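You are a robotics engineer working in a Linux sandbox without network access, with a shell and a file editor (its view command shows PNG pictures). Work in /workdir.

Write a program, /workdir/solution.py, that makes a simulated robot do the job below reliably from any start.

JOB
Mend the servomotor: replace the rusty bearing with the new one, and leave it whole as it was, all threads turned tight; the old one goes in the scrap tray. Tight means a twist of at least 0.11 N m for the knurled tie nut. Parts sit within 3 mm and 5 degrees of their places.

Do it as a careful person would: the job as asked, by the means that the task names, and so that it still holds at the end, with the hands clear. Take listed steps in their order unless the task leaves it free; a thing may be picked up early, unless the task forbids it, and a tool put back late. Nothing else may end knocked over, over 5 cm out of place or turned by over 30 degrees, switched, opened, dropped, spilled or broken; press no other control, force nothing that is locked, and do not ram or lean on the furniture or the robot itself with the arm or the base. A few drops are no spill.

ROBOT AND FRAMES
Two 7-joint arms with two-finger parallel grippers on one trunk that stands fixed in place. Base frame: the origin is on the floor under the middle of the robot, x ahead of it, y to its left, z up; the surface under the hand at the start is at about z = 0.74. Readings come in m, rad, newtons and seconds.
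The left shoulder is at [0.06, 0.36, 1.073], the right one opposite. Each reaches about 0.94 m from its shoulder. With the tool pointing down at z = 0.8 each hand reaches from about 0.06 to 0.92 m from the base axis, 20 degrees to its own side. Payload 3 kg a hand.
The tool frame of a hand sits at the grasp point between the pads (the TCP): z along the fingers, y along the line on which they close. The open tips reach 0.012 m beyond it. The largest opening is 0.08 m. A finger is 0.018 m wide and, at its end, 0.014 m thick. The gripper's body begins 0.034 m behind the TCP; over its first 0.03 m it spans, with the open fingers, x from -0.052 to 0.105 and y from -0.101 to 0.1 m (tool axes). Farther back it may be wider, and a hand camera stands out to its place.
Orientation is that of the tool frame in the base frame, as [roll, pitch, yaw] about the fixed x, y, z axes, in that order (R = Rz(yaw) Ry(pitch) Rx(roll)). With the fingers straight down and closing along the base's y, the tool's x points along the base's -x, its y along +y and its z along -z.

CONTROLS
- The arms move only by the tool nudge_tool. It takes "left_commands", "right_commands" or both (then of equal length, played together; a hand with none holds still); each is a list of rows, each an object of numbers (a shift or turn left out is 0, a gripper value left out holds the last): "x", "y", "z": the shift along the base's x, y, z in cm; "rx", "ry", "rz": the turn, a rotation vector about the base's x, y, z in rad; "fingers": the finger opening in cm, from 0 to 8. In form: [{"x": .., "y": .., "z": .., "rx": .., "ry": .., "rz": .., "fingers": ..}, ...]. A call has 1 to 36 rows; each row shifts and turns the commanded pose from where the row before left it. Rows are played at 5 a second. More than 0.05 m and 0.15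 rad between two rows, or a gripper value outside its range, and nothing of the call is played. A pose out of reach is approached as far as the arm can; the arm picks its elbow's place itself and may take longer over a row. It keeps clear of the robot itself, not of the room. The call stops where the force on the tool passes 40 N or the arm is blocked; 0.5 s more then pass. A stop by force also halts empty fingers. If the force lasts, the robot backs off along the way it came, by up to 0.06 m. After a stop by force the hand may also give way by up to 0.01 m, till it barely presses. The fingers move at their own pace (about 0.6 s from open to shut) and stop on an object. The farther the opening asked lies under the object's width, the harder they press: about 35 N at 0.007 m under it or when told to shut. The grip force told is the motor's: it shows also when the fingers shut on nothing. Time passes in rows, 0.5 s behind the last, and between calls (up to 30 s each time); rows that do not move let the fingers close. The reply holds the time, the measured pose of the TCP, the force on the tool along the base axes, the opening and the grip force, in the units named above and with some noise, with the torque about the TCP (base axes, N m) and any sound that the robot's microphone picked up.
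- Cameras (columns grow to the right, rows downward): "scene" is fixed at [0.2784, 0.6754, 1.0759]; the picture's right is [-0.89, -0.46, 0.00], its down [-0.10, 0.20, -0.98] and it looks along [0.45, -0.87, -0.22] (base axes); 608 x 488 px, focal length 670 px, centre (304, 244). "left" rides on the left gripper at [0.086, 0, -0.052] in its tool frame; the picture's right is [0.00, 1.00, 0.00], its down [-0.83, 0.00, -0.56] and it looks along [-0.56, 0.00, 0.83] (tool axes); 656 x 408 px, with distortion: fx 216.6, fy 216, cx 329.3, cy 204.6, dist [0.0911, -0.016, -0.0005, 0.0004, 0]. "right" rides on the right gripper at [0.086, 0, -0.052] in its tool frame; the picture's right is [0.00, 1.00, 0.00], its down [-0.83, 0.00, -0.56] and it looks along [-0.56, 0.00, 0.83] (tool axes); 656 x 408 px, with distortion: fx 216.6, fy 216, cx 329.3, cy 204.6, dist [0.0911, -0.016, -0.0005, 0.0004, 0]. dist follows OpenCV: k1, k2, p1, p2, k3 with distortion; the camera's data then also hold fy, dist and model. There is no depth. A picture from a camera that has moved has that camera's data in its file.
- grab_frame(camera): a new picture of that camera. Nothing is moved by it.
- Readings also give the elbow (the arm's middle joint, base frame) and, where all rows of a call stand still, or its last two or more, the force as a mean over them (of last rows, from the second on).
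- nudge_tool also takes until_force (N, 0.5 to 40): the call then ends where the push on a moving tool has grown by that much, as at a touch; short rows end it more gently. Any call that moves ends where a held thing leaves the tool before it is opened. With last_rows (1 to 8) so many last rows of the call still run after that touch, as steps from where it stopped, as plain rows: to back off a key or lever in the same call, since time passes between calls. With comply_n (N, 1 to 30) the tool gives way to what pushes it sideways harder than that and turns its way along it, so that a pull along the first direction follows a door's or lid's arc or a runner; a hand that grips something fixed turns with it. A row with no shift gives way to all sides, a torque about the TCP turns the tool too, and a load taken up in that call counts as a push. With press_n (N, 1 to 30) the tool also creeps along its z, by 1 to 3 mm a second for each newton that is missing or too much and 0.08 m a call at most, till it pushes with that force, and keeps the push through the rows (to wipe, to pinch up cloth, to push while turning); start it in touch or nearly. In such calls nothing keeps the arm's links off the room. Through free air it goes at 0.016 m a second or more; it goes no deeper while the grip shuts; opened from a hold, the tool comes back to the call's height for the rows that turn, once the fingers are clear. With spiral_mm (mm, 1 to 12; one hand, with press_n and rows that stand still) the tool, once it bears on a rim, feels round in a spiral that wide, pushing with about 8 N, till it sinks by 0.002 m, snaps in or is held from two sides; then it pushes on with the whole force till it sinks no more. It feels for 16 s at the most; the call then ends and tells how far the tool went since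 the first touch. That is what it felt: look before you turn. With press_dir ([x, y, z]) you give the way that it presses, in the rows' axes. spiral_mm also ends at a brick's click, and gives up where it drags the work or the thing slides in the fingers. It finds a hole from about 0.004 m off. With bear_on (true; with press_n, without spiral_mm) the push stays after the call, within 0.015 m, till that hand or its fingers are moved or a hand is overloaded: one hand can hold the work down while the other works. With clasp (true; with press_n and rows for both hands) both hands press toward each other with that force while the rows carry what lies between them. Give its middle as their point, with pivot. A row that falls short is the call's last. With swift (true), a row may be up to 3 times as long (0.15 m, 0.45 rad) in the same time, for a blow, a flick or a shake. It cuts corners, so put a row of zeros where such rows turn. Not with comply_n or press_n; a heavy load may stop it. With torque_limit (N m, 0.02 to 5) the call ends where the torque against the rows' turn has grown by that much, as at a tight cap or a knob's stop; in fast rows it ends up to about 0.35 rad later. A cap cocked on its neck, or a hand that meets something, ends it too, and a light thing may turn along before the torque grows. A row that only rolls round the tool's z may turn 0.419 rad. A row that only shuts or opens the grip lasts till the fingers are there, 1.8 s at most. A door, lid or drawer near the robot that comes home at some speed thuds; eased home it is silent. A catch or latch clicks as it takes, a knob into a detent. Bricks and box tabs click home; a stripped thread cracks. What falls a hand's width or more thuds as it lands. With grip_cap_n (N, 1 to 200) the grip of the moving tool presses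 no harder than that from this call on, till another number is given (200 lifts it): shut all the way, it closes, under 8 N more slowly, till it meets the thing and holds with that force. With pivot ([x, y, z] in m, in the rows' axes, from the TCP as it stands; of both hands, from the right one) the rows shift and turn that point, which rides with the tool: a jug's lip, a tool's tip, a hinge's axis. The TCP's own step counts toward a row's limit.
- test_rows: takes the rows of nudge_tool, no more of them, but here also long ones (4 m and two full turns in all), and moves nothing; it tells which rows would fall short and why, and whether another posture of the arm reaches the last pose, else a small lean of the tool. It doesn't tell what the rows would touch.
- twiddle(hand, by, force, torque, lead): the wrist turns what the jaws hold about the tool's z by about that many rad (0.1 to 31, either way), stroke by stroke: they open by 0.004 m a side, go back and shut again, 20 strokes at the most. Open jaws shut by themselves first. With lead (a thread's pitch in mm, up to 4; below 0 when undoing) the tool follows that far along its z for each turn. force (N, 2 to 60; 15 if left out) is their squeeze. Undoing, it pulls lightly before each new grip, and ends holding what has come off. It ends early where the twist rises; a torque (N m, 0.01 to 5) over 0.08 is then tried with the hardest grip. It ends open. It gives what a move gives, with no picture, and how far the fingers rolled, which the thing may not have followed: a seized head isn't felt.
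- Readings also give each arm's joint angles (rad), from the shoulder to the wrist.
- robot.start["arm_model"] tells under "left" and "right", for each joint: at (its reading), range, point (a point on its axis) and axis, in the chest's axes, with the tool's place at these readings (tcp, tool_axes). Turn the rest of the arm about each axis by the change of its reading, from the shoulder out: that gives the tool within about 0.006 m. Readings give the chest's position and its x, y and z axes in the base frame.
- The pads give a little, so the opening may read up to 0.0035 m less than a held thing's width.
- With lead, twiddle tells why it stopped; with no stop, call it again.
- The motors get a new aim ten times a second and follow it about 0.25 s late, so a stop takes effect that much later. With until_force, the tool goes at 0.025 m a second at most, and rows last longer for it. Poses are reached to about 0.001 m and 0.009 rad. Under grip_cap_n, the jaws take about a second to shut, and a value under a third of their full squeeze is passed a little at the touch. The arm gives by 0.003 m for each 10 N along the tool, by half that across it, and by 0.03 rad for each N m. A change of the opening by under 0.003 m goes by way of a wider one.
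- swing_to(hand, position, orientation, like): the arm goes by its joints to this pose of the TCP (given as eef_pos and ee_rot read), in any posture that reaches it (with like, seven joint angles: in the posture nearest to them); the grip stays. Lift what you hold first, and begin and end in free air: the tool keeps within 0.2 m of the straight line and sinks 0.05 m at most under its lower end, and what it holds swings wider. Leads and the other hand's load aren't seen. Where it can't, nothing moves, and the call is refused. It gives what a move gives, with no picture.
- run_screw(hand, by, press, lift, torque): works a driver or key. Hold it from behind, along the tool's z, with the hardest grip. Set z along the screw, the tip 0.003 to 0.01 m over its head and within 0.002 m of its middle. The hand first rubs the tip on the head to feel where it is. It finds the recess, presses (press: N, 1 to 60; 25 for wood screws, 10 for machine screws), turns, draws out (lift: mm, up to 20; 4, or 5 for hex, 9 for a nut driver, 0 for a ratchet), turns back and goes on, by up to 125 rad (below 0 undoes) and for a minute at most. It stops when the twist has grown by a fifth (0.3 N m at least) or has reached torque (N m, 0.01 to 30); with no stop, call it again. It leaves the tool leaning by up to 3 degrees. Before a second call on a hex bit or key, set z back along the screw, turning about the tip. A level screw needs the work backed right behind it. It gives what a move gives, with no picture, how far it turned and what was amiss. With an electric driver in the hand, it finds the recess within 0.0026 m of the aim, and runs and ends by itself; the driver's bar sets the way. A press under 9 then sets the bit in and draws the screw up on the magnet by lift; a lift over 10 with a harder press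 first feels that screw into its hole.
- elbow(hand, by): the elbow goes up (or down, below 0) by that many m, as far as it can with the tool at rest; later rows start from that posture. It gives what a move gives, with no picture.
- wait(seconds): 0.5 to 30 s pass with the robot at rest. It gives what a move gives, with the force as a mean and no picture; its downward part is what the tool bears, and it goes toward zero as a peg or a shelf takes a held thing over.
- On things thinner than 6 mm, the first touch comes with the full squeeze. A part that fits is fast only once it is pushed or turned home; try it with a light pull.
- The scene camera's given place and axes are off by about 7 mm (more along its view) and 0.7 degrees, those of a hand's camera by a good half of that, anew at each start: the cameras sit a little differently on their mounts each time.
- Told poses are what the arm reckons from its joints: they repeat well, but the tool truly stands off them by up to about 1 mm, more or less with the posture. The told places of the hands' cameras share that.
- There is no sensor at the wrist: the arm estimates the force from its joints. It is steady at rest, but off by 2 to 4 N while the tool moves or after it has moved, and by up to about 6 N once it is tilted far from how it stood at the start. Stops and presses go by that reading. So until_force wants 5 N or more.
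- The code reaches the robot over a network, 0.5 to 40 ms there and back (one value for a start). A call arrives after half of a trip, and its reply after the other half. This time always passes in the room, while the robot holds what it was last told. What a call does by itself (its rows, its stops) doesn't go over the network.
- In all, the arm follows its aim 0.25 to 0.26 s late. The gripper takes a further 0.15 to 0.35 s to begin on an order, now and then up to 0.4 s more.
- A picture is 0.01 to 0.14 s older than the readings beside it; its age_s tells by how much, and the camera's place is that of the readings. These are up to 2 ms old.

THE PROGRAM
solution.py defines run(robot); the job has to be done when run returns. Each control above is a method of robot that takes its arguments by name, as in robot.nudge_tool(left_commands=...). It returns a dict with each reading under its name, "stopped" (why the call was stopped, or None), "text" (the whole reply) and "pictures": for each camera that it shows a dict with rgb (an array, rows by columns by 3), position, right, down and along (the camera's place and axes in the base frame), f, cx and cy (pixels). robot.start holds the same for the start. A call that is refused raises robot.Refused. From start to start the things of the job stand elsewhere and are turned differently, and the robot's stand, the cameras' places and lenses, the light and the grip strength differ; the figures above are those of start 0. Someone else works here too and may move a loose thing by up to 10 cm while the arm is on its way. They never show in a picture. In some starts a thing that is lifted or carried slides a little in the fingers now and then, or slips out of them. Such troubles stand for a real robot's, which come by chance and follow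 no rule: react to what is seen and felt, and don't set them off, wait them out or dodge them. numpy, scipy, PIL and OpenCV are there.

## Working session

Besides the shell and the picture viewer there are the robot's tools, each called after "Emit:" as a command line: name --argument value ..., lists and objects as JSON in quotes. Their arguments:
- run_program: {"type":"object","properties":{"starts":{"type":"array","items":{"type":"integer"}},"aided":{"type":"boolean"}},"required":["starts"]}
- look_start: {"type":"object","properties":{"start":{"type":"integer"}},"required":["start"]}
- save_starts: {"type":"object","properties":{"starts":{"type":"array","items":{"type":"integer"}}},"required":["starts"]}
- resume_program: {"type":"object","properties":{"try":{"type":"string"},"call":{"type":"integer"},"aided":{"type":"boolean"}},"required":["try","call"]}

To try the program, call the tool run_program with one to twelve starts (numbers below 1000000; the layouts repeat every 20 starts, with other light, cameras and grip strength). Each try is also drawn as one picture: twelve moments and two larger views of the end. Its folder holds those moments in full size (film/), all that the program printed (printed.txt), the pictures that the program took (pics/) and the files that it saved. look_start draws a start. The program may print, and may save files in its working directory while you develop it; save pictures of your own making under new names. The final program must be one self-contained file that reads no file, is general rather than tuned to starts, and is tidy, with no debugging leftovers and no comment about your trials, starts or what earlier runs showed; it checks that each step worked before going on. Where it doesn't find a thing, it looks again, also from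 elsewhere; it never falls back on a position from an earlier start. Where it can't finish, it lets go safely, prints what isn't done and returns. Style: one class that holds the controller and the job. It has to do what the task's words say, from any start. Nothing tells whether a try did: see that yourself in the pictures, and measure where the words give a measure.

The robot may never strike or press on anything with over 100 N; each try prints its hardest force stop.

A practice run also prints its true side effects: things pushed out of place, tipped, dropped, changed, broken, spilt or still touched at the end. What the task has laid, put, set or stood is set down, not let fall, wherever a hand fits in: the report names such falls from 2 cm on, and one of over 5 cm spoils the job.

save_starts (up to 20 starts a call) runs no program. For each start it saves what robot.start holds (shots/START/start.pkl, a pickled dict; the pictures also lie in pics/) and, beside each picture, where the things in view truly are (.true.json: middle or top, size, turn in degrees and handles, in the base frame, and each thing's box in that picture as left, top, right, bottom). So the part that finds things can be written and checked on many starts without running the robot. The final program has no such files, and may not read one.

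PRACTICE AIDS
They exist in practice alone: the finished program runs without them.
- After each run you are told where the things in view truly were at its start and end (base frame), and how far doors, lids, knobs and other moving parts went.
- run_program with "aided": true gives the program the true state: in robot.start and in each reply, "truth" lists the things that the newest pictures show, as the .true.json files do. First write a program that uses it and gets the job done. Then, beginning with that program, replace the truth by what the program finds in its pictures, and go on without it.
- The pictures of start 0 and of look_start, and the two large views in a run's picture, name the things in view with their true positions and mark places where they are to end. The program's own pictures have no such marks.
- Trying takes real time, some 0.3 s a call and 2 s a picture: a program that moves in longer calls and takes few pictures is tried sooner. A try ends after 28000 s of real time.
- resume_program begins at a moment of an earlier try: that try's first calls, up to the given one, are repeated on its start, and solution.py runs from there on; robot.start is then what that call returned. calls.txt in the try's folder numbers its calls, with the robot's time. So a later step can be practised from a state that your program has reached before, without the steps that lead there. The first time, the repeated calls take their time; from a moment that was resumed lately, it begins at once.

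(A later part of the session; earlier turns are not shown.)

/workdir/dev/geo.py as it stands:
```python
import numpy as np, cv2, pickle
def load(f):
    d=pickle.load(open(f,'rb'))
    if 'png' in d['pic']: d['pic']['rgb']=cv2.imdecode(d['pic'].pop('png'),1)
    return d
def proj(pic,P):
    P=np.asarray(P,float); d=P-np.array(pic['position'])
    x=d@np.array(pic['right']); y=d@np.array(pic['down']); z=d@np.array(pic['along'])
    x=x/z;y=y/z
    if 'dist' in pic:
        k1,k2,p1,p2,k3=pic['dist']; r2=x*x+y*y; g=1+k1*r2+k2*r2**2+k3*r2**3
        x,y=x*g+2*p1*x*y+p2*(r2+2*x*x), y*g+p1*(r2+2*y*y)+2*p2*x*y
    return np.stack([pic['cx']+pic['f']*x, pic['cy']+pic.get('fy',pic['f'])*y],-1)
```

```bash
cd /workdir && cat dev/vis.py && cat dev/h.py
```

```text
import math
import cv2
import numpy as np
from scipy.spatial.transform import Rotation

MM = 0.001
UP = np.array([0.0, 0.0, 1.0])
TABLE = 0.74

def disc(radius, z0, z1=None, x=0.0, y=0.0):
    return (x, y, radius, radius, radius, z0, z0 if z1 is None else z1)

STUD = 23.5
STUDS = ((-STUD, STUD), (STUD, -STUD))
SHAPES = {
    'stand': [(0, 0, 70.5, 55.5, 0.5, 0, 14.5), (0, 0, 29, 29, 3, 14.5, 28.5), (0, 0, 28.8, 28.8, 3, 28.5, 62), disc(20, 62), disc(6, 62, 66), disc(4, 66, 87.5), disc(3.2, 87.5, 102), disc(2.3, 103)]
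             + [disc(2.5, 62, 90, x, y) for x, y in STUDS],
    'board': [(0, 0, 110, 110, 0.5, 0, 9)],
    'tray': [(0, 0, 55, 45, 0.5, 0, 24), (0, 0, 52, 42, 0.5, 24, 24)],
    'pulley': [disc(10, -9, 9), disc(3.2, 9), disc(3.2, -9)],
    'nut': [disc(8.4, -3.5, 9.5), disc(5, -9.5, -3.5), disc(2.4, 9.5), disc(2.4, -9.5)],
    'cap': [(0, 0, 29, 29, 3, -10, 10), disc(16.6, 10, 11.5), disc(5.2, 11.5)] + [disc(2.6, 10, 10, x, y) for x in (-STUD, STUD) for y in (-STUD, STUD)],
    'spacer': [disc(8, -3, 3), disc(4.2, 3), disc(4.2, -3)],
    'old': [disc(11, -3.5, 3.5), disc(4.1, 3.5), disc(4.1, -3.5)],
    'new': [disc(11, -3.5, 3.5)] + [disc(r, z) for r in (4.1, 6.2, 9) for z in (-3.5, 3.5)],
}
SEATS = {'old': (0, 0, 69.5), 'new': (0, 0, 69.5), 'spacer': (0, 0, 76), 'cap': (0, 0, 72), 'nut 1': (*STUDS[0], 91.5), 'nut 2': (*STUDS[1], 91.5), 'pulley': (0, 0, 97)}

def turned(pose):
    return Rotation.from_euler('xyz', pose[3:6]).as_matrix()

class Vis:
    def __init__(self):
        self.mount = {'left': np.zeros(6), 'right': np.zeros(6)}

    def make_view(self, picture, state, hand):
        rgb = picture['rgb'].astype(np.float32)
        return {'hand': hand, 'image': cv2.GaussianBlur(rgb, (0, 0), 0.8), 'eye': np.array(picture['position']),
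                'axes': np.array([picture[k] for k in ('right', 'down', 'along')]),
                'focal': np.array([picture['f'], picture.get('fy', picture['f'])]), 'centre': np.array([picture['cx'], picture['cy']]),
                'dist': picture.get('dist', [0] * 5), 'tool': np.r_[state[hand + '_eef_pos'], state[hand + '_ee_rot']],
                'opening': state[hand + '_grip_width']}

    def camera(self, view, mount=None):
        mount = self.mount[view['hand']] if mount is None else mount
        return view['eye'] + mount[:3] @ view['axes'], turned(mount).T @ view['axes']

    def project(self, view, points, mount=None):
        eye, axes = self.camera(view, mount)
        ray = (points - eye) @ axes.T
        depth = np.maximum(ray[..., 2], 1e-3)
        x, y = np.clip(ray[..., 0] / depth, -1.8, 1.8), np.clip(ray[..., 1] / depth, -1.2, 1.2)
        k1, k2, p1, p2, k3 = view['dist']
        r2 = x * x + y * y
        gain = 1 + r2 * (k1 + r2 * (k2 + r2 * k3))
        bent = np.stack([x * gain + 2 * p1 * x * y + p2 * (r2 + 2 * x * x), y * gain + 2 * p2 * x * y + p1 * (r2 + 2 * y * y)], -1)
        return view['centre'] + view['focal'] * bent

    def fingers(self, view):
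        half = view['opening'] / 2 / MM
        return [s for side in (-1, 1) for s in ((0, side * (half + 8), 11, 9, 0, -12, 14), (0, side * (half + 14), 13, 14, 0, -45, -8))]

    def hidden(self, points, eye, shape, pose):
        axes = turned(pose)
        start, end = (points - pose[:3]) @ axes / MM, (eye - pose[:3]) @ axes / MM
        angle = np.arange(24) * math.pi / 12
        normals = np.r_[np.c_[np.cos(angle), np.sin(angle), 0 * angle], [UP, -UP]]
        result = np.zeros(len(points), bool)
        for x, y, a, b, r, z0, z1 in shape:
            if z1 > z0:
                limit = np.r_[normals[:24, :2] @ (x, y) + abs(normals[:24, :2]) @ (a - r, b - r) + r, z1, -z0] - 0.2
                gap = start @ normals.T - limit
                rate = (end - start) @ normals.T + 1e-9
                enter = np.where(rate < 0, -gap / rate, 0).max(1)
                leave = np.where(rate > 0, -gap / rate, 1).min(1)
                result |= np.maximum(enter, 0) < leave
        return result

    def outline(self, view, shape, pose, others=()):
        eye, axes = self.camera(view)[0], turned(pose)
        local_eye = (eye - pose[:3]) @ axes / MM
        points, tangents = [], []
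        for x, y, a, b, r, z0, z1 in shape:
            if a == r:
                angle = np.linspace(0, 2 * math.pi, int(12 + 3 * r), endpoint=False)
                rim, along = r * np.c_[np.cos(angle), np.sin(angle)], np.c_[-np.sin(angle), np.cos(angle)]
                extremes = rim
            else:
                t = np.linspace(-1, 1, int(8 + a / 3))[:, None]
                rim = np.concatenate([np.r_[t * (a - r - 1, 0) + (0, s * b), t * (0, b - r - 1) + (s * a, 0)] for s in (-1, 1)])
                along = np.tile(np.repeat(np.eye(2), len(t), 0), (2, 1))
                extremes = []
            for z in {z0, z1}:
                points.append(np.c_[rim + (x, y), np.full(len(rim), z)])
                tangents.append(np.c_[along, np.zeros(len(rim))])
            to_eye = local_eye[:2] - (x, y)
            if z1 - z0 > 3 and len(extremes) and np.hypot(*to_eye) > 1.5 * r:
                for side in (-1, 1):
                    angle = math.atan2(to_eye[1], to_eye[0]) + side * math.acos(r / np.hypot(*to_eye))
                    z = np.arange(z0 + 1, z1, 2.0)
                    points.append(np.c_[0 * z + x + r * math.cos(angle), 0 * z + y + r * math.sin(angle), z])
                    tangents.append(np.tile(UP, (len(z), 1)))
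        points, tangents = np.concatenate(points) * MM, np.concatenate(tangents)
        world = points @ axes.T + pose[:3]
        pixels = self.project(view, world)
        seen = np.all((pixels > 3) & (pixels < np.array(view['image'].shape[1::-1]) - 4), 1)
        for blocker, place in [(shape, pose), (self.fingers(view), view['tool']), *others]:
            seen &= ~self.hidden(world, eye, blocker, place)
        step = self.project(view, world + tangents @ axes.T * 1e-4) - pixels
        normals = step[:, ::-1] * (1, -1) / (np.linalg.norm(step, axis=1, keepdims=True) + 1e-12)
        return points[seen], pixels[seen], normals[seen]

    def nearest_edges(self, view, pixels, normals, reach):
        steps = np.arange(-reach - 1, reach + 1.01, 0.5)
        line = (pixels[:, None] + normals[:, None] * steps[:, None]).astype(np.float32)
        side = (normals[:, None, ::-1] * (1, -1)).astype(np.float32)
        profile = sum(cv2.remap(view['image'], line + k * side, None, cv2.INTER_LINEAR, borderMode=cv2.BORDER_REPLICATE) for k in (-1, 0, 1)) / 3
        slope = np.linalg.norm(profile[:, 2:] - profile[:, :-2], axis=2) / (profile.mean((1, 2))[:, None] + 30)
        before, peak, after = slope[:, :-2], slope[:, 1:-1], slope[:, 2:]
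        merit = np.sqrt(peak) * (peak > before) * (peak >= after) * np.exp(-(steps[2:-2] / reach) ** 2)
        index = np.arange(len(pixels)), merit.argmax(1)
        shift = steps[2:-2][index[1]] + 0.25 * np.clip((after - before)[index] / ((2 * peak - before - after)[index] + 1e-6), -1, 1)
        return shift, (merit[index] > 0) * np.clip((peak[index] - 0.025) / 0.08, 0, 1)

    def fit(self, views, shape, pose, spread, others=(), reaches=(4, 3, 2, 2)):
        hand = views[0]['hand']
        spread = np.r_[spread, np.zeros(12 - len(spread))]
        first = np.r_[pose, self.mount[hand]]
        free = np.eye(12)[spread > 0] * spread
        amount = np.zeros(len(free))
        for reach in reaches:
            pose = (first + amount @ free)[:6]
            found = []
            for view in views:
                points, pixels, normals = self.outline(view, shape, pose, others)
                if len(points) > 8:
                    shift, weight = self.nearest_edges(view, pixels, normals, reach)
                    found.append((view, points, pixels + normals * shift[:, None], normals, weight))
            if not found:
                return pose, 0.0
            def misses(amount):
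                state = first + amount @ free
                return np.concatenate([np.sum((self.project(v, p @ turned(state).T + state[:3], state[6:]) - e) * n, 1) for v, p, e, n, _ in found])
            strength = np.concatenate([f[4] for f in found])
            miss = misses(amount)
            slopes = np.array([(misses(amount + 1e-3 * e) - miss) / 1e-3 for e in np.eye(len(free))]).T
            for _ in range(6):
                weight = strength / (1 + (miss / (0.25 * reach)) ** 2) ** 2
                change = -np.linalg.solve(slopes.T * weight @ slopes + np.eye(len(free)), slopes.T * weight @ miss + amount)
                amount, miss = amount + change, miss + slopes @ change
            self.mount[hand] = (first + amount @ free)[6:]
        self.last = found, miss
        return (first + amount @ free)[:6], float(np.mean(strength * np.exp(-(miss / 0.9) ** 2)))

    def edge_maps(self, view):
        if 'edges' not in view:
            image = cv2.GaussianBlur(view['image'], (0, 0), 0.7)
            level = cv2.blur(image.mean(2), (7, 7)) + 30
            dx, dy = (cv2.Sobel(image, cv2.CV_32F, *order, scale=0.125) for order in ((1, 0), (0, 1)))
            maps = []
            for angle in np.arange(8) * math.pi / 8:
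                along = np.linalg.norm(dx * math.cos(angle) + dy * math.sin(angle), axis=2) / level
                across = np.linalg.norm(dy * math.cos(angle) - dx * math.sin(angle), axis=2) / level
                edge = np.clip(along - across, 0, None)
                edge = edge / (edge + 0.06)
                maps.append(cv2.GaussianBlur(edge, (0, 0), 0.6) - 0.7 * cv2.blur(edge, (11, 11)))
            view['edges'] = np.array(maps)
        return view['edges']

    def scan(self, view, shape, poses, shifts, others=()):
        maps, best = self.edge_maps(view), (-1.0, poses[0])
        for pose in poses:
            points, _, normals = self.outline(view, shape, pose, others)
            if len(points) > 8:
                keep = slice(None, None, 1 + len(points) // 200)
                pixels = self.project(view, (points[keep] @ turned(pose).T + pose[:3]) + shifts[:, None])
                pixels = np.clip(np.rint(pixels), 0, np.array(maps.shape[:0:-1]) - 1).astype(int)
                slot = np.rint(np.arctan2(normals[keep, 1], normals[keep, 0]) * 8 / math.pi).astype(int) % 8
                score = maps[slot, pixels[..., 1], pixels[..., 0]].mean(1)
                if score.max() > best[0]:
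                    best = score.max(), pose + np.r_[shifts[score.argmax()], 0, 0, 0]
        return best[1], best[0]

    def motor(self, fitted):
        shape = list(SHAPES['stand'])
        for name in fitted:
            u, v, w = SEATS[name]
            shape += [(x + u, y + v, a, b, r, z0 + w, z1 + w) for x, y, a, b, r, z0, z1 in SHAPES[name.split()[0]]]
        return shape

def grid(radius, step, heights=(0.0,)):
    t = np.arange(-radius, radius + step / 2, step)
    return np.array([(x, y, z) for x in t for y in t for z in heights if x * x + y * y <= radius * radius * 1.1])
import sys,glob,pickle,time; sys.path.insert(0,'/workdir/dev')
from vis import *
from geo import load
np.set_printoptions(precision=2,suppress=True,linewidth=160)
def getview(V,f):
    d=load(f); v=V.make_view(d['pic'],d['read'],d['hand']); v['truth']=d['truth']; v['rgb']=d['pic']['rgb']; v['file']=f; return v
def tpose(v,word,near=None):
    c=[t for t in v['truth'] if word in t['name']]
    if not c: return None
    t=min(c,key=lambda t:0 if near is None else np.linalg.norm(np.array(t['centre'][:2])-near[:2]))
    z=TABLE if word in('stand','board','tray') else t['centre'][2]
    return np.array([*t['centre'][:2],z,0,0,math.radians(t['yaw'])])
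def draw(V,v,shape,pose,others=(),scale=4,half=None,centre=None):
    pts,px,n=V.outline(v,shape,pose,others)
    c=(px.min(0)+px.max(0))/2 if centre is None else V.project(v,centre)
    half=half or (np.ptp(px,axis=0).max()/2+8)
    size=int(scale) if scale>20 else int(2*half*scale); k=size/(2*half)
    M=np.array([[k,0,size/2-k*c[0]],[0,k,size/2-k*c[1]]])
    im=cv2.warpAffine(np.ascontiguousarray(v['rgb'][:,:,::-1]),M,(size,size),flags=cv2.INTER_CUBIC)
    for p in px@M[:,:2].T+M[:,2]: cv2.circle(im,tuple(int(x) for x in np.rint(p*16)),16,(0,255,255),-1,cv2.LINE_AA,4)
    return im
def sheet(ims,cols,out='/tmp/v/a.png'):
    h=max(i.shape[0] for i in ims); w=max(i.shape[1] for i in ims); M=np.zeros((-(-len(ims)//cols)*h,cols*w,3),np.uint8)
    for k,i in enumerate(ims): M[k//cols*h:k//cols*h+i.shape[0],k%cols*w:k%cols*w+i.shape[1]]=i
    cv2.imwrite(out,M)
ALL=['cap','nut 1','nut 2','pulley']
def calibrate(V,views,pose,shape):
    seen=[]
    for v in views:
        p,_=V.scan(v,shape,[pose],grid(0.016,0.001,(-0.006,-0.002,0.002,0.006)))
        p,q=V.fit([v],shape,p,[0.005,0.005,0.005,0,0,0.05]); seen.append(p)
    A=np.concatenate([np.c_[np.eye(3)[:,:2],-v['axes'].T] for v in views]); b=np.concatenate([p[:3]-UP*pose[2] for p in seen])
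    x=np.linalg.lstsq(A,b,rcond=None)[0]
    V.mount[views[0]['hand']][:3]+=x[2:]; pose=np.r_[x[:2],pose[2],0,0,np.median([p[5] for p in seen])]
    return V.fit(views,shape,pose,[0.003,0.003,0,0,0,0.03]+[0.004]*3+[0.01]*3,reaches=(4,3,2,2,2))
STARTS=(0,1,2,3,5,6,7,8,9,13,14,19)
def calibrated(s,run='017',redo=False):
    import os
    f=f'/tmp/v/cal_{run}_{s}.pkl'; V=Vis()
    if redo or not os.path.exists(f):
        out={}
        for hand,rng in (('left',range(3,8)),('right',range(10,15))):
            views=[getview(V,f'runs/{run}_start{s}/v{i:02d}_cal.pkl') for i in rng]
            out[hand]=calibrate(V,views,tpose(views[0],'stand'),V.motor(ALL))[0]
        pickle.dump((V.mount,out),open(f,'wb'))
    V.mount,V.pose0=pickle.load(open(f,'rb')); return V
def files(s,pat,run='017'): return sorted(glob.glob(f'runs/{run}_start{s}/v*_{pat}.pkl'))
```

```bash
cd /workdir && cat dev/geo.py dev/mont.py dev/t_col.py; ls runs/017_start0 | head -120; cat runs/017_start0/log.txt | head -60 | cut -c1-260; ls shots
```

```text
import numpy as np, cv2, pickle
def load(f):
    d=pickle.load(open(f,'rb'))
    if 'png' in d['pic']: d['pic']['rgb']=cv2.imdecode(d['pic'].pop('png'),1)
    return d
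def proj(pic,P):
    P=np.asarray(P,float); d=P-np.array(pic['position'])
    x=d@np.array(pic['right']); y=d@np.array(pic['down']); z=d@np.array(pic['along'])
    x=x/z;y=y/z
    if 'dist' in pic:
        k1,k2,p1,p2,k3=pic['dist']; r2=x*x+y*y; g=1+k1*r2+k2*r2**2+k3*r2**3
        x,y=x*g+2*p1*x*y+p2*(r2+2*x*x), y*g+p1*(r2+2*y*y)+2*p2*x*y
    return np.stack([pic['cx']+pic['f']*x, pic['cy']+pic.get('fy',pic['f'])*y],-1)
import sys,pickle,cv2,numpy as np
from geo import load
# usage: mont.py out cols scale crop(x0,y0,x1,y1|-) files...
out,cols,scale,crop=sys.argv[1],int(sys.argv[2]),float(sys.argv[3]),sys.argv[4]
ims=[]
for f in sys.argv[5:]:
    im=load(f)['pic']['rgb'][:,:,::-1] if f.endswith('pkl') else cv2.imread(f)
    if crop!='-':
        x0,y0,x1,y1=map(int,crop.split(',')); im=im[y0:y1,x0:x1]
    im=cv2.resize(np.ascontiguousarray(im),None,fx=scale,fy=scale,interpolation=cv2.INTER_CUBIC if scale>=1 else cv2.INTER_AREA)
    cv2.putText(im,'/'.join(f.split('/')[-2:])[-28:],(3,12),0,0.4,(0,255,255),1)
    ims.append(im)
h=max(i.shape[0] for i in ims); w=max(i.shape[1] for i in ims)
rows=(len(ims)+cols-1)//cols
M=np.zeros((rows*h,cols*w,3),np.uint8)
for k,i in enumerate(ims): M[(k//cols)*h:(k//cols)*h+i.shape[0],(k%cols)*w:(k%cols)*w+i.shape[1]]=i
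cv2.imwrite(out,M)
from t_geo import *
acc={};cnt={};S={};A=np.arange
def add(k,V,v,pose,cx,cy,sz,zs,rect=None):
    acc[k]=acc.get(k,0)+ringmap(V,v,None,pose,cx,cy,sz,zs,rect); cnt[k]=cnt.get(k,0)+1; S[k]=(sz,zs)
C={}; fix={}
def col(V,v,P):
    px=V.project(v,P).astype(np.float32); ok=np.all((px>2)&(px<(653,405)),1)&~V.hidden(P,V.camera(v)[0],V.fingers(v),v['tool'])
    if ok.mean()<.7: return None
    return np.median(cv2.remap(v['image'],px[ok][None],None,cv2.INTER_LINEAR)[0],0)
def ring(c,r,z):
    a=np.linspace(0,6.28,24); return np.c_[c[0]+r*np.cos(a),c[1]+r*np.sin(a),0*a+z]
def chroma(c): c=c+8; return np.array([np.log(c[0]/c[1]),np.log(c[2]/c[1]),np.log(c.mean())])
for s in STARTS:
    V=calibrated(s,redo=True); ref={}
    v=getview(V,files(s,'board')[0]); b,q=V.fit([v],SHAPES['board'],tpose(v,'board'),[.002,.002,0,0,0,.03])
    for k,sh,uv in (('socket',[disc(9.5,9,21),disc(4,21)],(-70,73)),('peg',[disc(6,9,15),disc(3.8,15,21)],(0,-61)),('peg2',[disc(6,9,15),disc(3.8,15,21)],(-70,-61)),('new',[(0,0,a,b_,r,z0+18.5,z1+18.5) for _,_,a,b_,r,z0,z1 in SHAPES['new']],(70,-61))):
        p=b.copy(); p[:3]+=turned(b)@np.array([*uv,0])*MM; p,_=V.scan(v,sh,[p],grid(.006,.0005)); p,q=V.fit([v],sh,p,[.003,.003,0,0,0,0]); fix.setdefault(k,[]).append((p[:3]-b[:3])@turned(b)/MM)
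        if k in('socket','peg'): add(k,V,v,p,0,0,A(2,13,.25),A(7,26,.5))
    for f in [files(s,'survey')[2],files(s,'tray')[0]]+files(s,'board')+files(s,'held_new')+files(s,'held_capb')+files(s,'held_spacerb')+files(s,'put_cap')+files(s,'put_spacer')+files(s,'put_old')+files(s,'lost*b')[:1]+files(s,'cal')[::5]:
        v=getview(V,f)
        if v['hand'] not in ref:
            im=v['image'][40:260,100:550].reshape(-1,3); g=im[(im[:,1]>im[:,0]*1.08)]; ref[v['hand']]=chroma(np.median(g,0)); C.setdefault('ref',[]).append(ref[v['hand']])
        for t in v['truth']:
            if 'size' not in t or abs(t['centre'][2]-v['tool'][2])<0.03: continue
            n=t['name']; top=t['foot_top_z'][1]
            for w,k,r,z in (('stand','plate',.05,.7545),('stand','mat',.11,.74),('board','wood',.09,.749),('tray','tray',.025,.744),('pulley','pulley',.007,top),('nut','nut',.0055,top),('cap','cap',.022,top-.0015),('spacer','spacer',.006,top),('rusty','old',.0075,top),('new b','new',.0076,top)):
                if w in n and (k not in('old','spacer') or top<.77):
                    c=col(V,v,ring(t['centre'],r,z))
                    if c is not None: C.setdefault(k,[]).append(chroma(c)-ref[v['hand']])
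for k in acc: peaks(k,acc[k]/cnt[k],*S[k],6)
for k in fix: print(k,np.median(fix[k],0),np.std(fix[k],0))
for k in C: a=np.array(C[k]); print('%-7s'%k,len(a),'med',np.median(a,0),'5%',np.percentile(a,5,0),'95%',np.percentile(a,95,0))
calls.txt
film
film.png
log.txt
pics
printed.txt
solution.py
v00_survey.pkl
v01_survey.pkl
v02_survey.pkl
v03_cal.pkl
v04_cal.pkl
v05_cal.pkl
v06_cal.pkl
v07_cal.pkl
v08_board.pkl
v09_tray.pkl
v10_cal.pkl
v11_cal.pkl
v12_cal.pkl
v13_cal.pkl
v14_cal.pkl
v15_pick_pulley.pkl
v16_held_pulley.pkl
v17_over_pulley.pkl
v18_put_pulley.pkl
v19_pick_nut0.pkl
v20_pick_nut0.pkl
v21_turned_nut0.pkl
v22_turned_nut0.pkl
v23_held_nut0.pkl
v24_over_nut0.pkl
v25_put_nut0.pkl
v26_pick_nut1.pkl
v27_pick_nut1.pkl
v28_turned_nut1.pkl
v29_turned_nut1.pkl
v30_held_nut1.pkl
v31_over_nut1.pkl
v32_put_nut1.pkl
v33_pick_cap.pkl
v34_held_cap.pkl
v35_over_cap.pkl
v36_put_cap.pkl
v37_pick_spacer.pkl
v38_held_spacer.pkl
v39_over_spacer.pkl
v40_put_spacer.pkl
v41_pick_old.pkl
v42_held_old.pkl
v43_over_old.pkl
v44_put_old.pkl
v45_pick_new.pkl
v46_held_new.pkl
v47_over_new.pkl
v48_put_new.pkl
v49_pick_spacerb.pkl
v50_held_spacerb.pkl
v51_over_spacerb.pkl
v52_put_spacerb.pkl
v53_pick_capb.pkl
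v54_held_capb.pkl
v55_over_capb.pkl
v56_put_capb.pkl
v57_pick_nut0b.pkl
v58_held_nut0b.pkl
v59_over_nut0b.pkl
v60_turned_nut0.pkl
v61_turned_nut0.pkl
v62_tight_nut0.pkl
v63_tight_nut0.pkl
v64_put_nut0.pkl
v65_pick_nut1b.pkl
v66_held_nut1b.pkl
v67_over_nut1b.pkl
v68_turned_nut1.pkl
v69_turned_nut1.pkl
v70_tight_nut1.pkl
v71_tight_nut1.pkl
v72_put_nut1.pkl
v73_pick_pulleyb.pkl
v74_held_pulleyb.pkl
v75_over_pulleyb.pkl
v76_on_pulley.pkl
v77_pressed_pulley.pkl
v78_put_pulleyb.pkl
v79_end.pkl
nudge  {} t=1.6 p=[ 449.9 -420.1 1050.5] e=[-0.1 -0.1  0.5] yaw=0.1 tilt=[0.1 0.2] F=[0.6, 0.9, 1.2] Mz=-0.09 w=0.08 g=0.0 q7=-0.119  
nudge  {} t=3.5 p=[ 530.3   80.  1029.5] e=[ 0.3  0.  -0.5] yaw=-0.0 tilt=[0. 0.] F=[1.0, 1.1, 1.5] Mz=0.1 w=0.08 g=0.0 q7=0.546  
LOOK v00_survey
      T motor service stand [0.671, -0.03, 0.785] -88.0 0 [0.74, 0.83]
      T new bearing [0.61, 0.169, 0.758] -89.0 0 [0.755, 0.762]
      T motor front cap [0.671, -0.03, 0.813] -88.0 0 [0.802, 0.823]
      T belt pulley [0.671, -0.03, 0.837] -88.0 0 [0.828, 0.846]
      T motor parts board [0.669, 0.24, 0.75] -89.0 0 [0.74, 0.761]
      T scrap tray [0.666, -0.265, 0.752] -76.0 0 [0.74, 0.764]
LOOK v01_survey
LOOK v02_survey
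nudge  {} t=5.8 p=[671.2 -29.8 930. ] e=[0.2 0.2 0. ] yaw=-0.0 tilt=[0. 0.] F=[0.1, -0.6, 0.3] Mz=0.14 w=0.08 g=0.1 q7=0.648  
LOOK v03_cal
      T motor rotor [0.671, -0.03, 0.801] -88.0 0 [0.759, 0.843]
nudge  {} t=8.4 p=[670.5 -29.5 875.3] e=[-0.5  0.5  0.3] yaw=57.4 tilt=[ 0.1 -0.1] F=[-0.3, 0.8, 1.2] Mz=0.07 w=0.08 g=0.0 q7=1.576  
LOOK v04_cal
nudge  {} t=11.6 p=[670.7 -30.  874.9] e=[-0.3  0.  -0.1] yaw=-28.4 tilt=[0.1 0. ] F=[0.5, 0.8, 0.8] Mz=0.03 w=0.08 g=0.0 q7=0.201  
LOOK v05_cal
nudge  {} t=14.8 p=[670.9 -29.4 875.5] e=[-0.1  0.6  0.5] yaw=-114.6 tilt=[0.  0.1] F=[-0.2, 0.0, 1.2] Mz=0.06 w=0.08 g=0.1 q7=-1.196  
LOOK v06_cal
nudge  {} t=17.4 p=[670.6 -30.  920. ] e=[-0.4  0.   0. ] yaw=-171.6 tilt=[ 0.  -0.2] F=[0.3, 0.0, 0.6] Mz=-0.12 w=0.08 g=0.0 q7=-2.131  
LOOK v07_cal
nudge  {} t=22.4 p=[670.7 -29.4 889.1] e=[-0.3  0.6 -0.9] yaw=-0.0 tilt=[-0.1 -0.3] F=[1.0, 0.6, 1.8] Mz=-0.05 w=0.0 g=27.5 q7=0.66  
nudge  {} t=23.1 p=[671.1 -29.3 865.8] e=[ 0.1  0.7 -0.2] yaw=0.1 tilt=[ 0.  -0.1] F=[2.1, 1.1, 0.9] Mz=0.0 w=0.0 g=27.1 q7=0.667  
nudge grip {} t=23.8 p=[670.6 -29.9 865.5] e=[-0.4  0.1 -0.5] yaw=0.1 tilt=[0.1 0.1] F=[0.5, -0.1, 0.8] Mz=-0.05 w=0.0 g=27.7 q7=0.668  
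nudge  {'until_force': 6} t=26.1 p=[671.  -30.1 858.4] e=[ 0.  -0.1  6.4] yaw=0.1 tilt=[-0.   0.1] F=[1.3, 0.0, 0.7] Mz=0.03 w=0.0 g=27.2 q7=0.668 stopped in row 9 (left hand): the force on the tool changed by as much as was asked; the commanded pose now lies 
## touch 0.8584
nudge  {} t=26.9 p=[670.2 -29.7 888.4] e=[-0.8  0.3 -1.6] yaw=0.1 tilt=[-0.   0.1] F=[1.6, -0.2, 1.4] Mz=0.14 w=0.0 g=26.8 q7=0.663  
nudge  {} t=29.2 p=[668.6 240.5 910.7] e=[-0.4  0.5  0.7] yaw=0.2 tilt=[0.1 0.1] F=[0.6, -0.2, -0.8] Mz=0.13 w=0.08 g=0.0 q7=0.258  
LOOK v08_board
nudge  {} t=31.8 p=[ 666.3 -264.4  930.7] e=[0.3 0.6 0.7] yaw=0.0 tilt=[ 0.1 -0. ] F=[0.4, 1.3, 0.1] Mz=0.0 w=0.08 g=0.0 q7=0.171  
LOOK v09_tray
nudge  {} t=34.0 p=[670.6 -30.2 929.7] e=[-0.4 -0.2 -0.3] yaw=0.0 tilt=[ 0. -0.] F=[1.3, 0.9, 0.8] Mz=0.02 w=0.08 g=0.1 q7=0.543  
LOOK v10_cal
nudge  {} t=36.6 p=[671.5 -30.3 874.8] e=[ 0.5 -0.3 -0.2] yaw=-57.1 tilt=[-0.1  0.1] F=[0.3, 0.1, 2.1] Mz=0.11 w=0.08 g=0.0 q7=1.464  
LOOK v11_cal
nudge  {} t=39.8 p=[671.1 -30.1 875. ] e=[ 0.1 -0.1  0. ] yaw=28.8 tilt=[0.1 0.1] F=[0.3, 1.7, 0.8] Mz=-0.03 w=0.08 g=0.1 q7=0.094  
LOOK v12_cal
nudge  {} t=43.0 p=[671.  -30.1 874.9] e=[ 0.  -0.1 -0.1] yaw=114.7 tilt=[-0. -0.] F=[0.4, 1.4, 1.8] Mz=-0.04 w=0.08 g=0.1 q7=-1.281  
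LOOK v13_cal
nudge  {} t=45.6 p=[670.8 -30.3 919.6] e=[-0.2 -0.3 -0.4] yaw=171.8 tilt=[0.  0.3] F=[1.9, 0.9, 1.4] Mz=0.03 w=0.08 g=0.0 q7=-2.224  
LOOK v14_cal
nudge  {} t=50.6 p=[671.  -30.2 889.3] e=[ 0.  -0.2 -0.7] yaw=-0.3 tilt=[0.  0.1] F=[-0.6, 1.8, 1.3] Mz=0.11 w=0.08 g=0.1 q7=0.553  
nudge  {} t=54.3 p=[ 451.  -420.   998.9] e=[ 1.   0.  -1.1] yaw=0.0 tilt=[ 0. -0.] F=[-0.1, 0.6, 1.0] Mz=-0.07 w=0.08 g=0.1 q7=-0.105  
nudge  {} t=56.6 p=[670.2 -30.7 885.1] e=[-0.8 -0.7  0.1] yaw=47.2 tilt=[-0.1  0.1] F=[0.2, 0.8, 0.7] Mz=0.08 w=0.0337 g=0.0 q7=1.421  
nudge  {} t=57.7 p=[671.  -30.4 878.5] e=[ 0.  -0.4  0.5] yaw=47.1 tilt=[-0.  0.] F=[-0.4, 0.3, 1.6] Mz=0.21 w=0.0337 g=0.0 q7=1.419  
LOOK v15_pick_pulley
nudge  {} t=58.5 p=[670.2 -29.5 864.8] e=[-0.8  0.5 -0.2] yaw=47.1 tilt=[-0.  0.] F=[-0.1, 0.6, 1.5] Mz=-0.03 w=0.0337 g=0.0 q7=1.419  
nudge down {'until_force': 10} t=60.1 p=[670.4 -29.3 842.9] e=[-0.6  0.7 -0.1] yaw=47.1 tilt=[-0.  0.] F=[0.5, 0.6, 1.4] Mz=0.16 w=0.0337 g=0.1 q7=1.419  
nudge grip {'grip_cap_n': 200} t=61.0 p=[670.4 -29.3 843. ] e=[-0.6  0.7  0. ] yaw=47.1 tilt=[-0.  0.] F=[1.1, 1.1, 2.0] Mz=0.18 w=0.0187 g=35.2 q7=1.419  
nudge lift {} t=62.4 p=[671.  -29.6 855. ] e=[0.  0.4 0. ] yaw=47.1 tilt=[-0.  0.] F=[0.2, 0.0, 0.0] Mz=0.06 w=0.0187 g=35.1 q7=1.417  ['heard: pop']
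nudge lift {} t=63.3 p=[670.9 -29.3 874.4] e=[-0.1  0.7 -0.6] yaw=47.1 tilt=[-0.  0.] F=[0.6, 1.5, -1.6] Mz=-0.05 w=0.0187 g=34.7 q7=1.415  
nudge  {} t=64.2 p=[670.8 -29.5 884.6] e=[-0.2  0.5 -0.4] yaw=47.1 tilt=[-0.  0.] F=[0.5, 0.2, 0.2] Mz=-0.05 w=0.0187 g=34.9 q7=1.415  
LOOK v16_held_pulley
      T motor rotor [0.67, -0.03, 0.801] -88.0 0 [0.759, 0.843]
      T belt pulley [0.67, -0.03, 0.879] -88.0 0 [0.87, 0.888]
nudge  {} t=66.9 p=[639.9 203.5 885.4] e=[ 0.3 -1.   0.4] yaw=0.9 tilt=[ 0.1 -0.1] F=[0.5, 0.0, 0.5] Mz=-0.03 w=0.0187 g=34.7 q7=0.354  
nudge  {} t=69.2 p=[639.6 205.1 793.9] e=[-0.   0.6 -0.1] yaw=0.9 tilt=[ 0.1 -0.1] F=[1.0, 0.1, 2.2] Mz=0.21 w=0.0187 g=35.1 q7=0.382  
LOOK v17_over_pulley
      T belt pulley [0.639, 0.205, 0.788] -134.0 1 [0.779, 0.797]
0
1
10
11
12
13
14
15
16
17
18
19
2
3
4
5
6
7
8
9
```

View /workdir/start0/pics/000_scene.png

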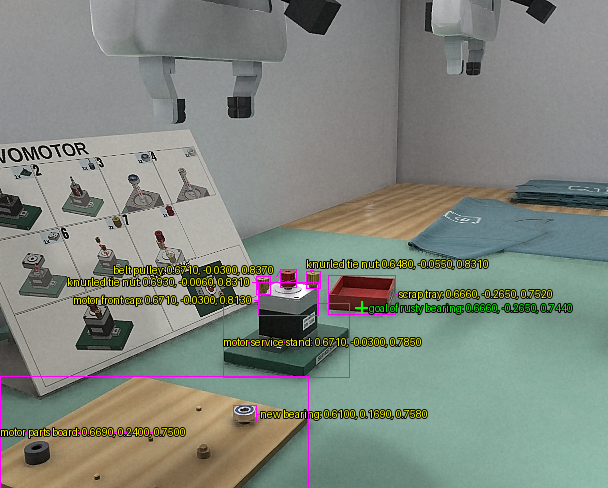

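View /workdir/start0/pics/000_left.png

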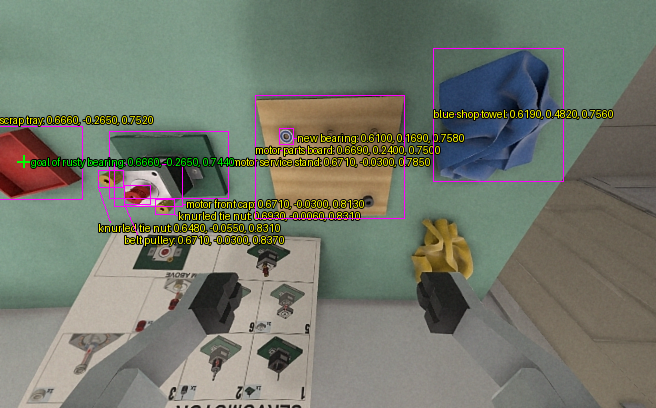

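```bash
cd /workdir && mkdir -p /tmp/v && python dev/mont.py /tmp/v/a.png 3 0.8 - runs/017_start{0,1,2,3,5,6,7,8,9,13,14,19}/v02_survey.pkl && python dev/mont.py /tmp/v/b.png 3 0.8 - runs/017_start2/v{08,15,16,17,18,23,24,33,34,35,37,38}_*.pkl
```

```text
(no output)
```

View /tmp/v/a.png

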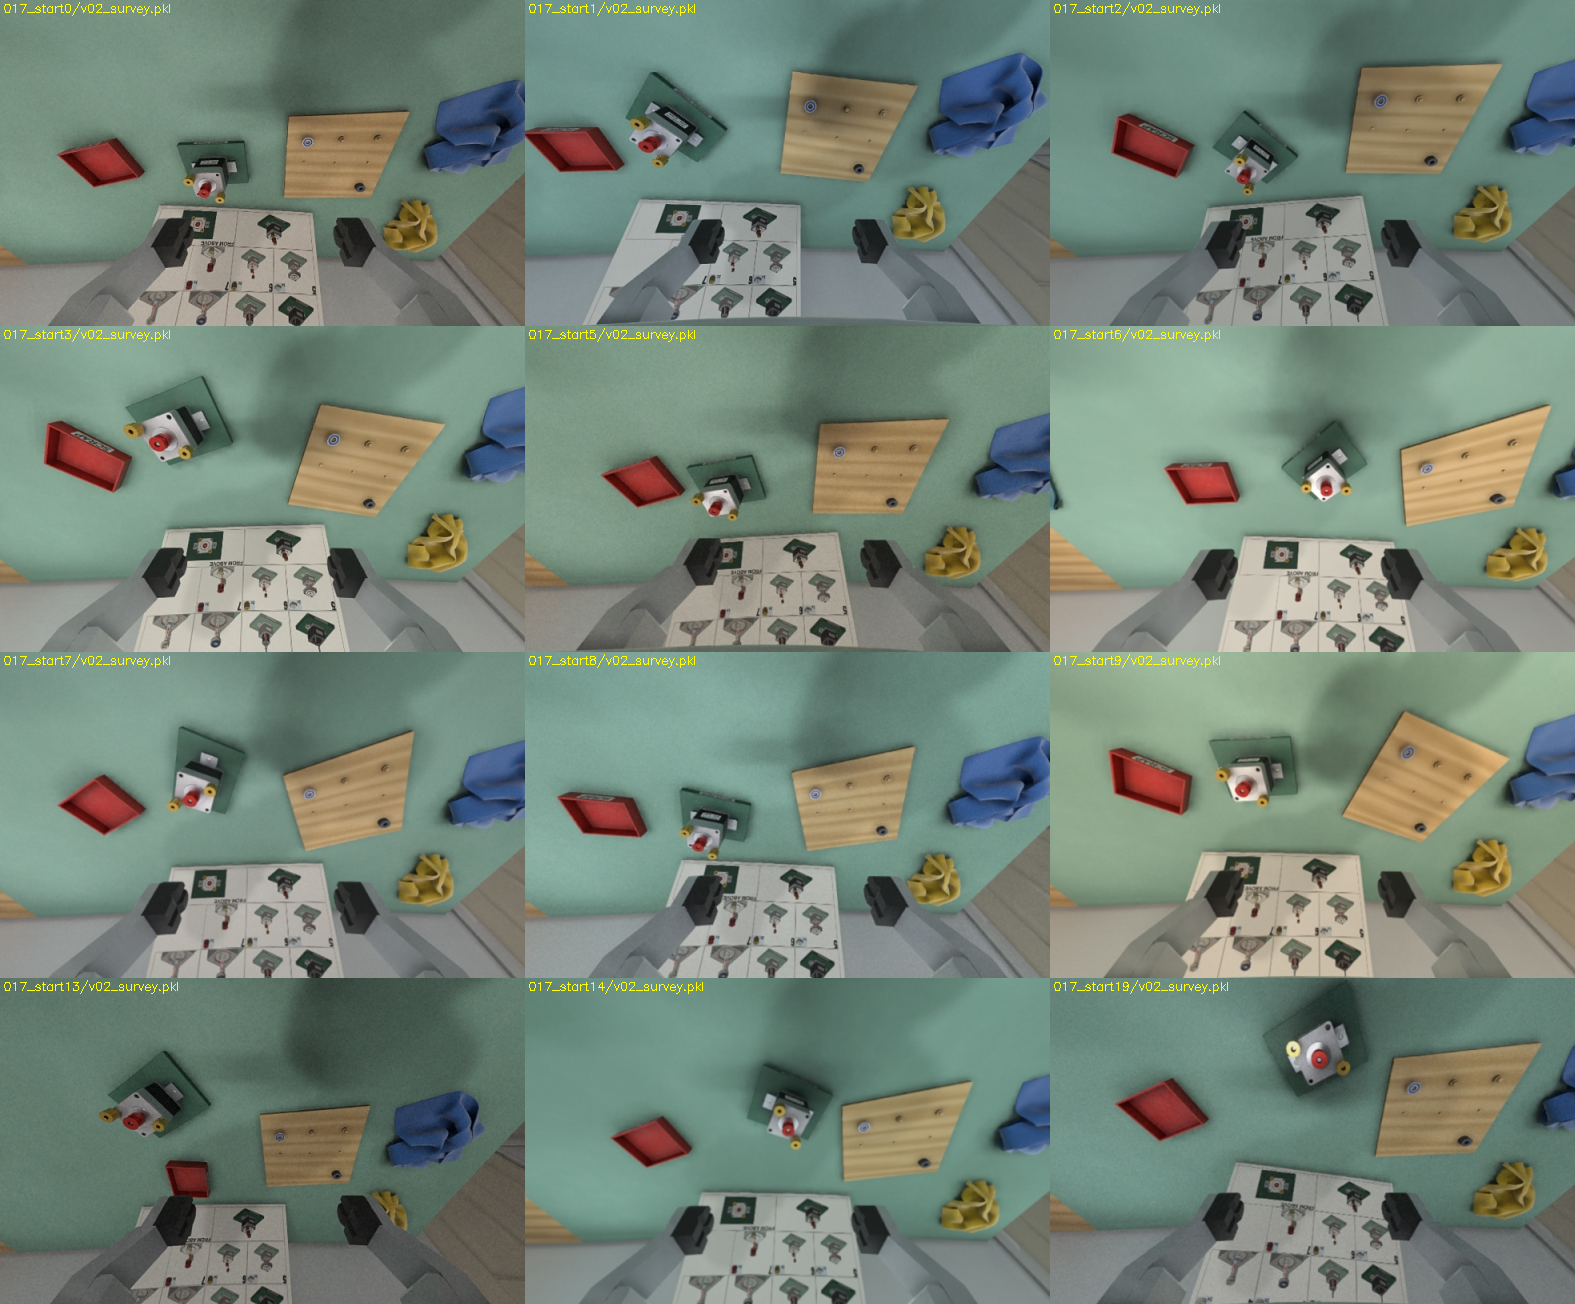

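View /tmp/v/b.png

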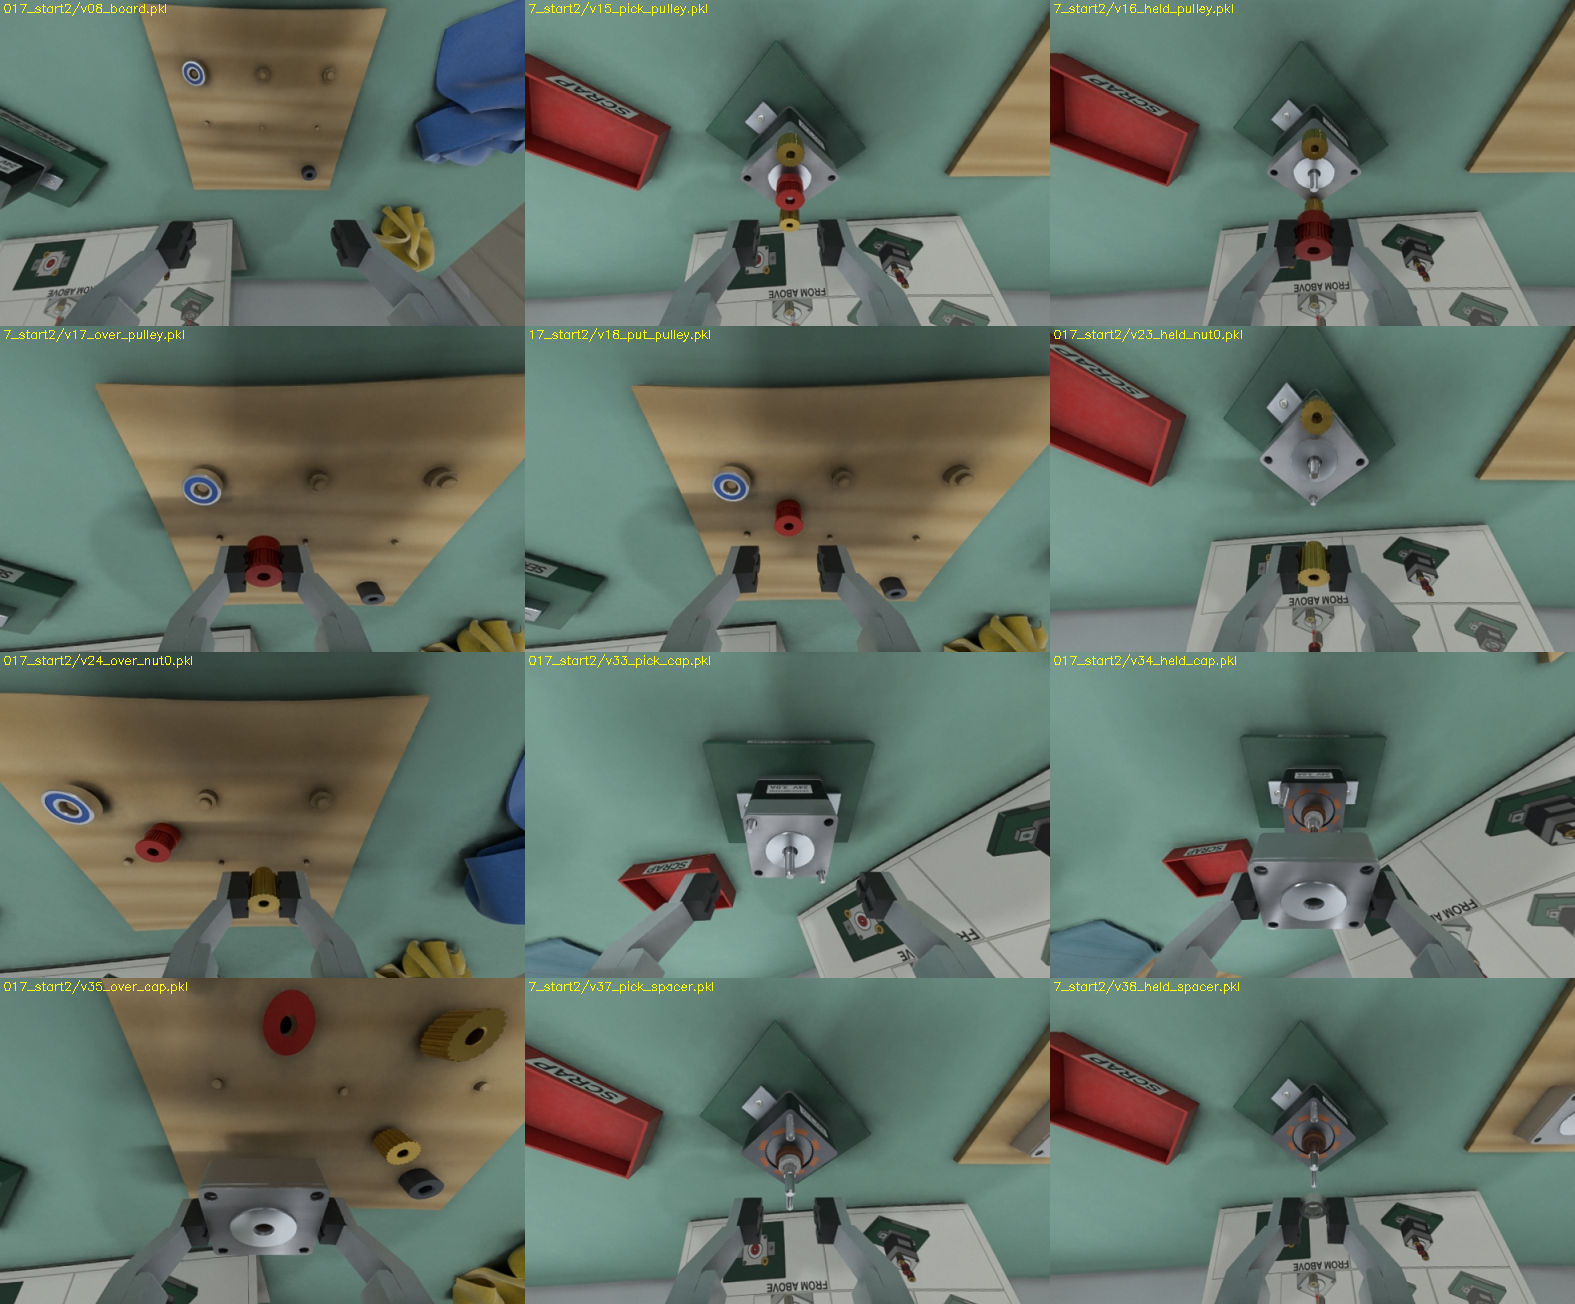

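```bash
cd /workdir && python - <<'E'
import json,glob,numpy as np
for s in range(20):
    T={}
    for f in glob.glob(f'shots/{s}/pics/*.true.json'):
        d=json.load(open(f)); d=d if isinstance(d,list) else d.get('things',d)
        for t in d:
            if 'centre' in t: T[t['name']]=t
    st=T['motor service stand']; b=T['motor parts board']; tr=T.get('scrap tray')
    h=lambda t,y: round(float(np.hypot(t['centre'][0]-.06,t['centre'][1]-y)),3)
    print(s,st['centre'][:2],st['yaw'],'L',h(st,.36),'R',h(st,-.36),'board',b['centre'][:2],b['yaw'],h(b,.36),'tray',tr and (tr['centre'][:2],tr['yaw'],h(tr,-.36),h(tr,.36)))
print({k:(v.get('size'),v['centre']) for k,v in T.items()})
E
grep -h -E "SLID|LOST|ELSEWHERE|lies" runs/017_*/printed.txt; grep -n "spacer" runs/017_start9/log.txt | cut -c1-150 | tail -22
```

```text
0 [0.671, -0.03] -88.0 L 0.725 R 0.694 board [0.669, 0.24] -89.0 0.621 tray ([0.666, -0.265], -76.0, 0.613, 0.871)
1 [0.57, -0.133] -135.0 L 0.709 R 0.558 board [0.598, 0.183] -97.0 0.566 tray ([0.63, -0.347], -88.0, 0.57, 0.908)
2 [0.636, -0.041] -136.0 L 0.702 R 0.658 board [0.587, 0.271] -91.0 0.534 tray ([0.628, -0.241], -127.0, 0.58, 0.827)
3 [0.528, -0.06] -71.0 L 0.629 R 0.556 board [0.62, 0.268] -100.0 0.568 tray ([0.596, -0.253], -127.0, 0.547, 0.814)
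4 [0.608, -0.118] -133.0 L 0.727 R 0.599 board [0.701, 0.147] -86.0 0.675 tray ([0.685, -0.308], -75.0, 0.627, 0.915)
5 [0.658, -0.057] -79.0 L 0.729 R 0.67 board [0.636, 0.246] -89.0 0.587 tray ([0.658, -0.231], -72.0, 0.612, 0.841)
6 [0.607, 0.103] -49.0 L 0.604 R 0.717 board [0.646, 0.391] -71.0 0.587 tray ([0.651, -0.15], -87.0, 0.627, 0.781)
7 [0.574, -0.028] -21.0 L 0.644 R 0.612 board [0.639, 0.261] -71.0 0.587 tray ([0.643, -0.244], -59.0, 0.594, 0.839)
8 [0.672, -0.086] -105.0 L 0.757 R 0.671 board [0.65, 0.213] -78.0 0.608 tray ([0.667, -0.307], -96.0, 0.609, 0.902)
9 [0.56, -0.025] -86.0 L 0.631 R 0.602 board [0.606, 0.292] -111.0 0.55 tray ([0.595, -0.229], -117.0, 0.551, 0.796)
10 [0.504, -0.055] -68.0 L 0.608 R 0.539 board [0.609, 0.294] -85.0 0.553 tray ([0.636, -0.26], -72.0, 0.585, 0.846)
11 [0.617, -0.104] -88.0 L 0.725 R 0.613 board [0.615, 0.25] -104.0 0.566 tray ([0.636, -0.314], -113.0, 0.578, 0.887)
12 [0.616, -0.015] -104.0 L 0.671 R 0.654 board [0.649, 0.293] -70.0 0.593 tray ([0.676, -0.264], -67.0, 0.623, 0.877)
13 [0.572, -0.114] -58.0 L 0.698 R 0.568 board [0.703, 0.19] -85.0 0.665 tray ([0.787, -0.112], 175.0, 0.768, 0.867)
14 [0.578, 0.083] -113.0 L 0.587 R 0.682 board [0.666, 0.319] -79.0 0.607 tray ([0.665, -0.211], -69.0, 0.623, 0.832)
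15 [0.655, -0.021] -77.0 L 0.707 R 0.685 board [0.653, 0.317] -87.0 0.595 tray ([0.653, -0.202], -87.0, 0.614, 0.817)
16 [0.617, -0.052] -94.0 L 0.693 R 0.636 board [0.591, 0.18] -97.0 0.561 tray ([0.671, -0.227], -172.0, 0.625, 0.847)
17 [0.537, 0.103] -74.0 L 0.542 R 0.665 board [0.62, 0.346] -84.0 0.56 tray ([0.624, -0.182], -108.0, 0.591, 0.782)
18 [0.54, -0.081] -151.0 L 0.652 R 0.555 board [0.591, 0.242] -112.0 0.544 tray ([0.624, -0.309], -95.0, 0.566, 0.875)
19 [0.487, 0.087] -63.0 L 0.507 R 0.618 board [0.605, 0.336] -86.0 0.546 tray ([0.603, -0.209], -67.0, 0.564, 0.787)
{'motor service stand': ([0.14, 0.11, 0.09], [0.487, 0.087, 0.785]), 'new bearing': ([0.022, 0.022, 0.007], [0.55, 0.262, 0.758]), 'motor front cap': ([0.058, 0.058, 0.022], [0.487, 0.087, 0.813]), 'knurled tie nut': ([0.017, 0.017, 0.019], [0.476, 0.056, 0.831]), 'belt pulley': ([0.02, 0.02, 0.018], [0.487, 0.087, 0.837]), 'scrap tray': ([0.11, 0.09, 0.024], [0.603, -0.209, 0.752]), 'motor parts board': ([0.22, 0.22, 0.021], [0.605, 0.336, 0.75]), 'blue shop towel': (None, [0.568, 0.582, 0.756]), 'servomotor leaflet': ([0.42, 0.193, 0.265], [0.875, 0.075, 0.873])}
SLID spacer [ -1.    0.3 -15.2] 13.2 0
SLID pulleyb [  0.5  -0.5 -17.1] 14.9 0
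LOST spacerb 381.0
  lies [([0.531, 0.23, 0.752], 0)]
SLID nut1 [ -1.5   0.5 -14.4] 16.0 1
SLID old [  0.1  -0.2 -16.4] 11.6 4
ELSEWHERE spacerb [0.522 0.323 0.749] [0.6   0.367 0.749]
246:      T preload spacer [0.56, -0.025, 0.816] -85.0 0 [0.813, 0.819]
264:LOOK v37_pick_spacer
275:LOOK v38_held_spacer
276:      T preload spacer [0.56, -0.025, 0.876] -85.0 0 [0.873, 0.879]
280:LOOK v39_over_spacer
281:      T preload spacer [0.522, 0.323, 0.782] -155.0 1 [0.779, 0.785]
288:LOOK v40_put_spacer
289:      T preload spacer [0.523, 0.323, 0.752] -155.0 0 [0.749, 0.755]
344:LOOK v49_pick_spacerb
345:      T preload spacer [0.6, 0.367, 0.752] -157.0 0 [0.749, 0.755]
346:## ELSEWHERE spacerb [0.522 0.323 0.749] [0.6   0.367 0.749]
350:LOOK v50_pick_spacerb
353:## BUMP spacerb [0.6004 0.3674 0.7795]
355:## WIDTH spacerb 0.0
```

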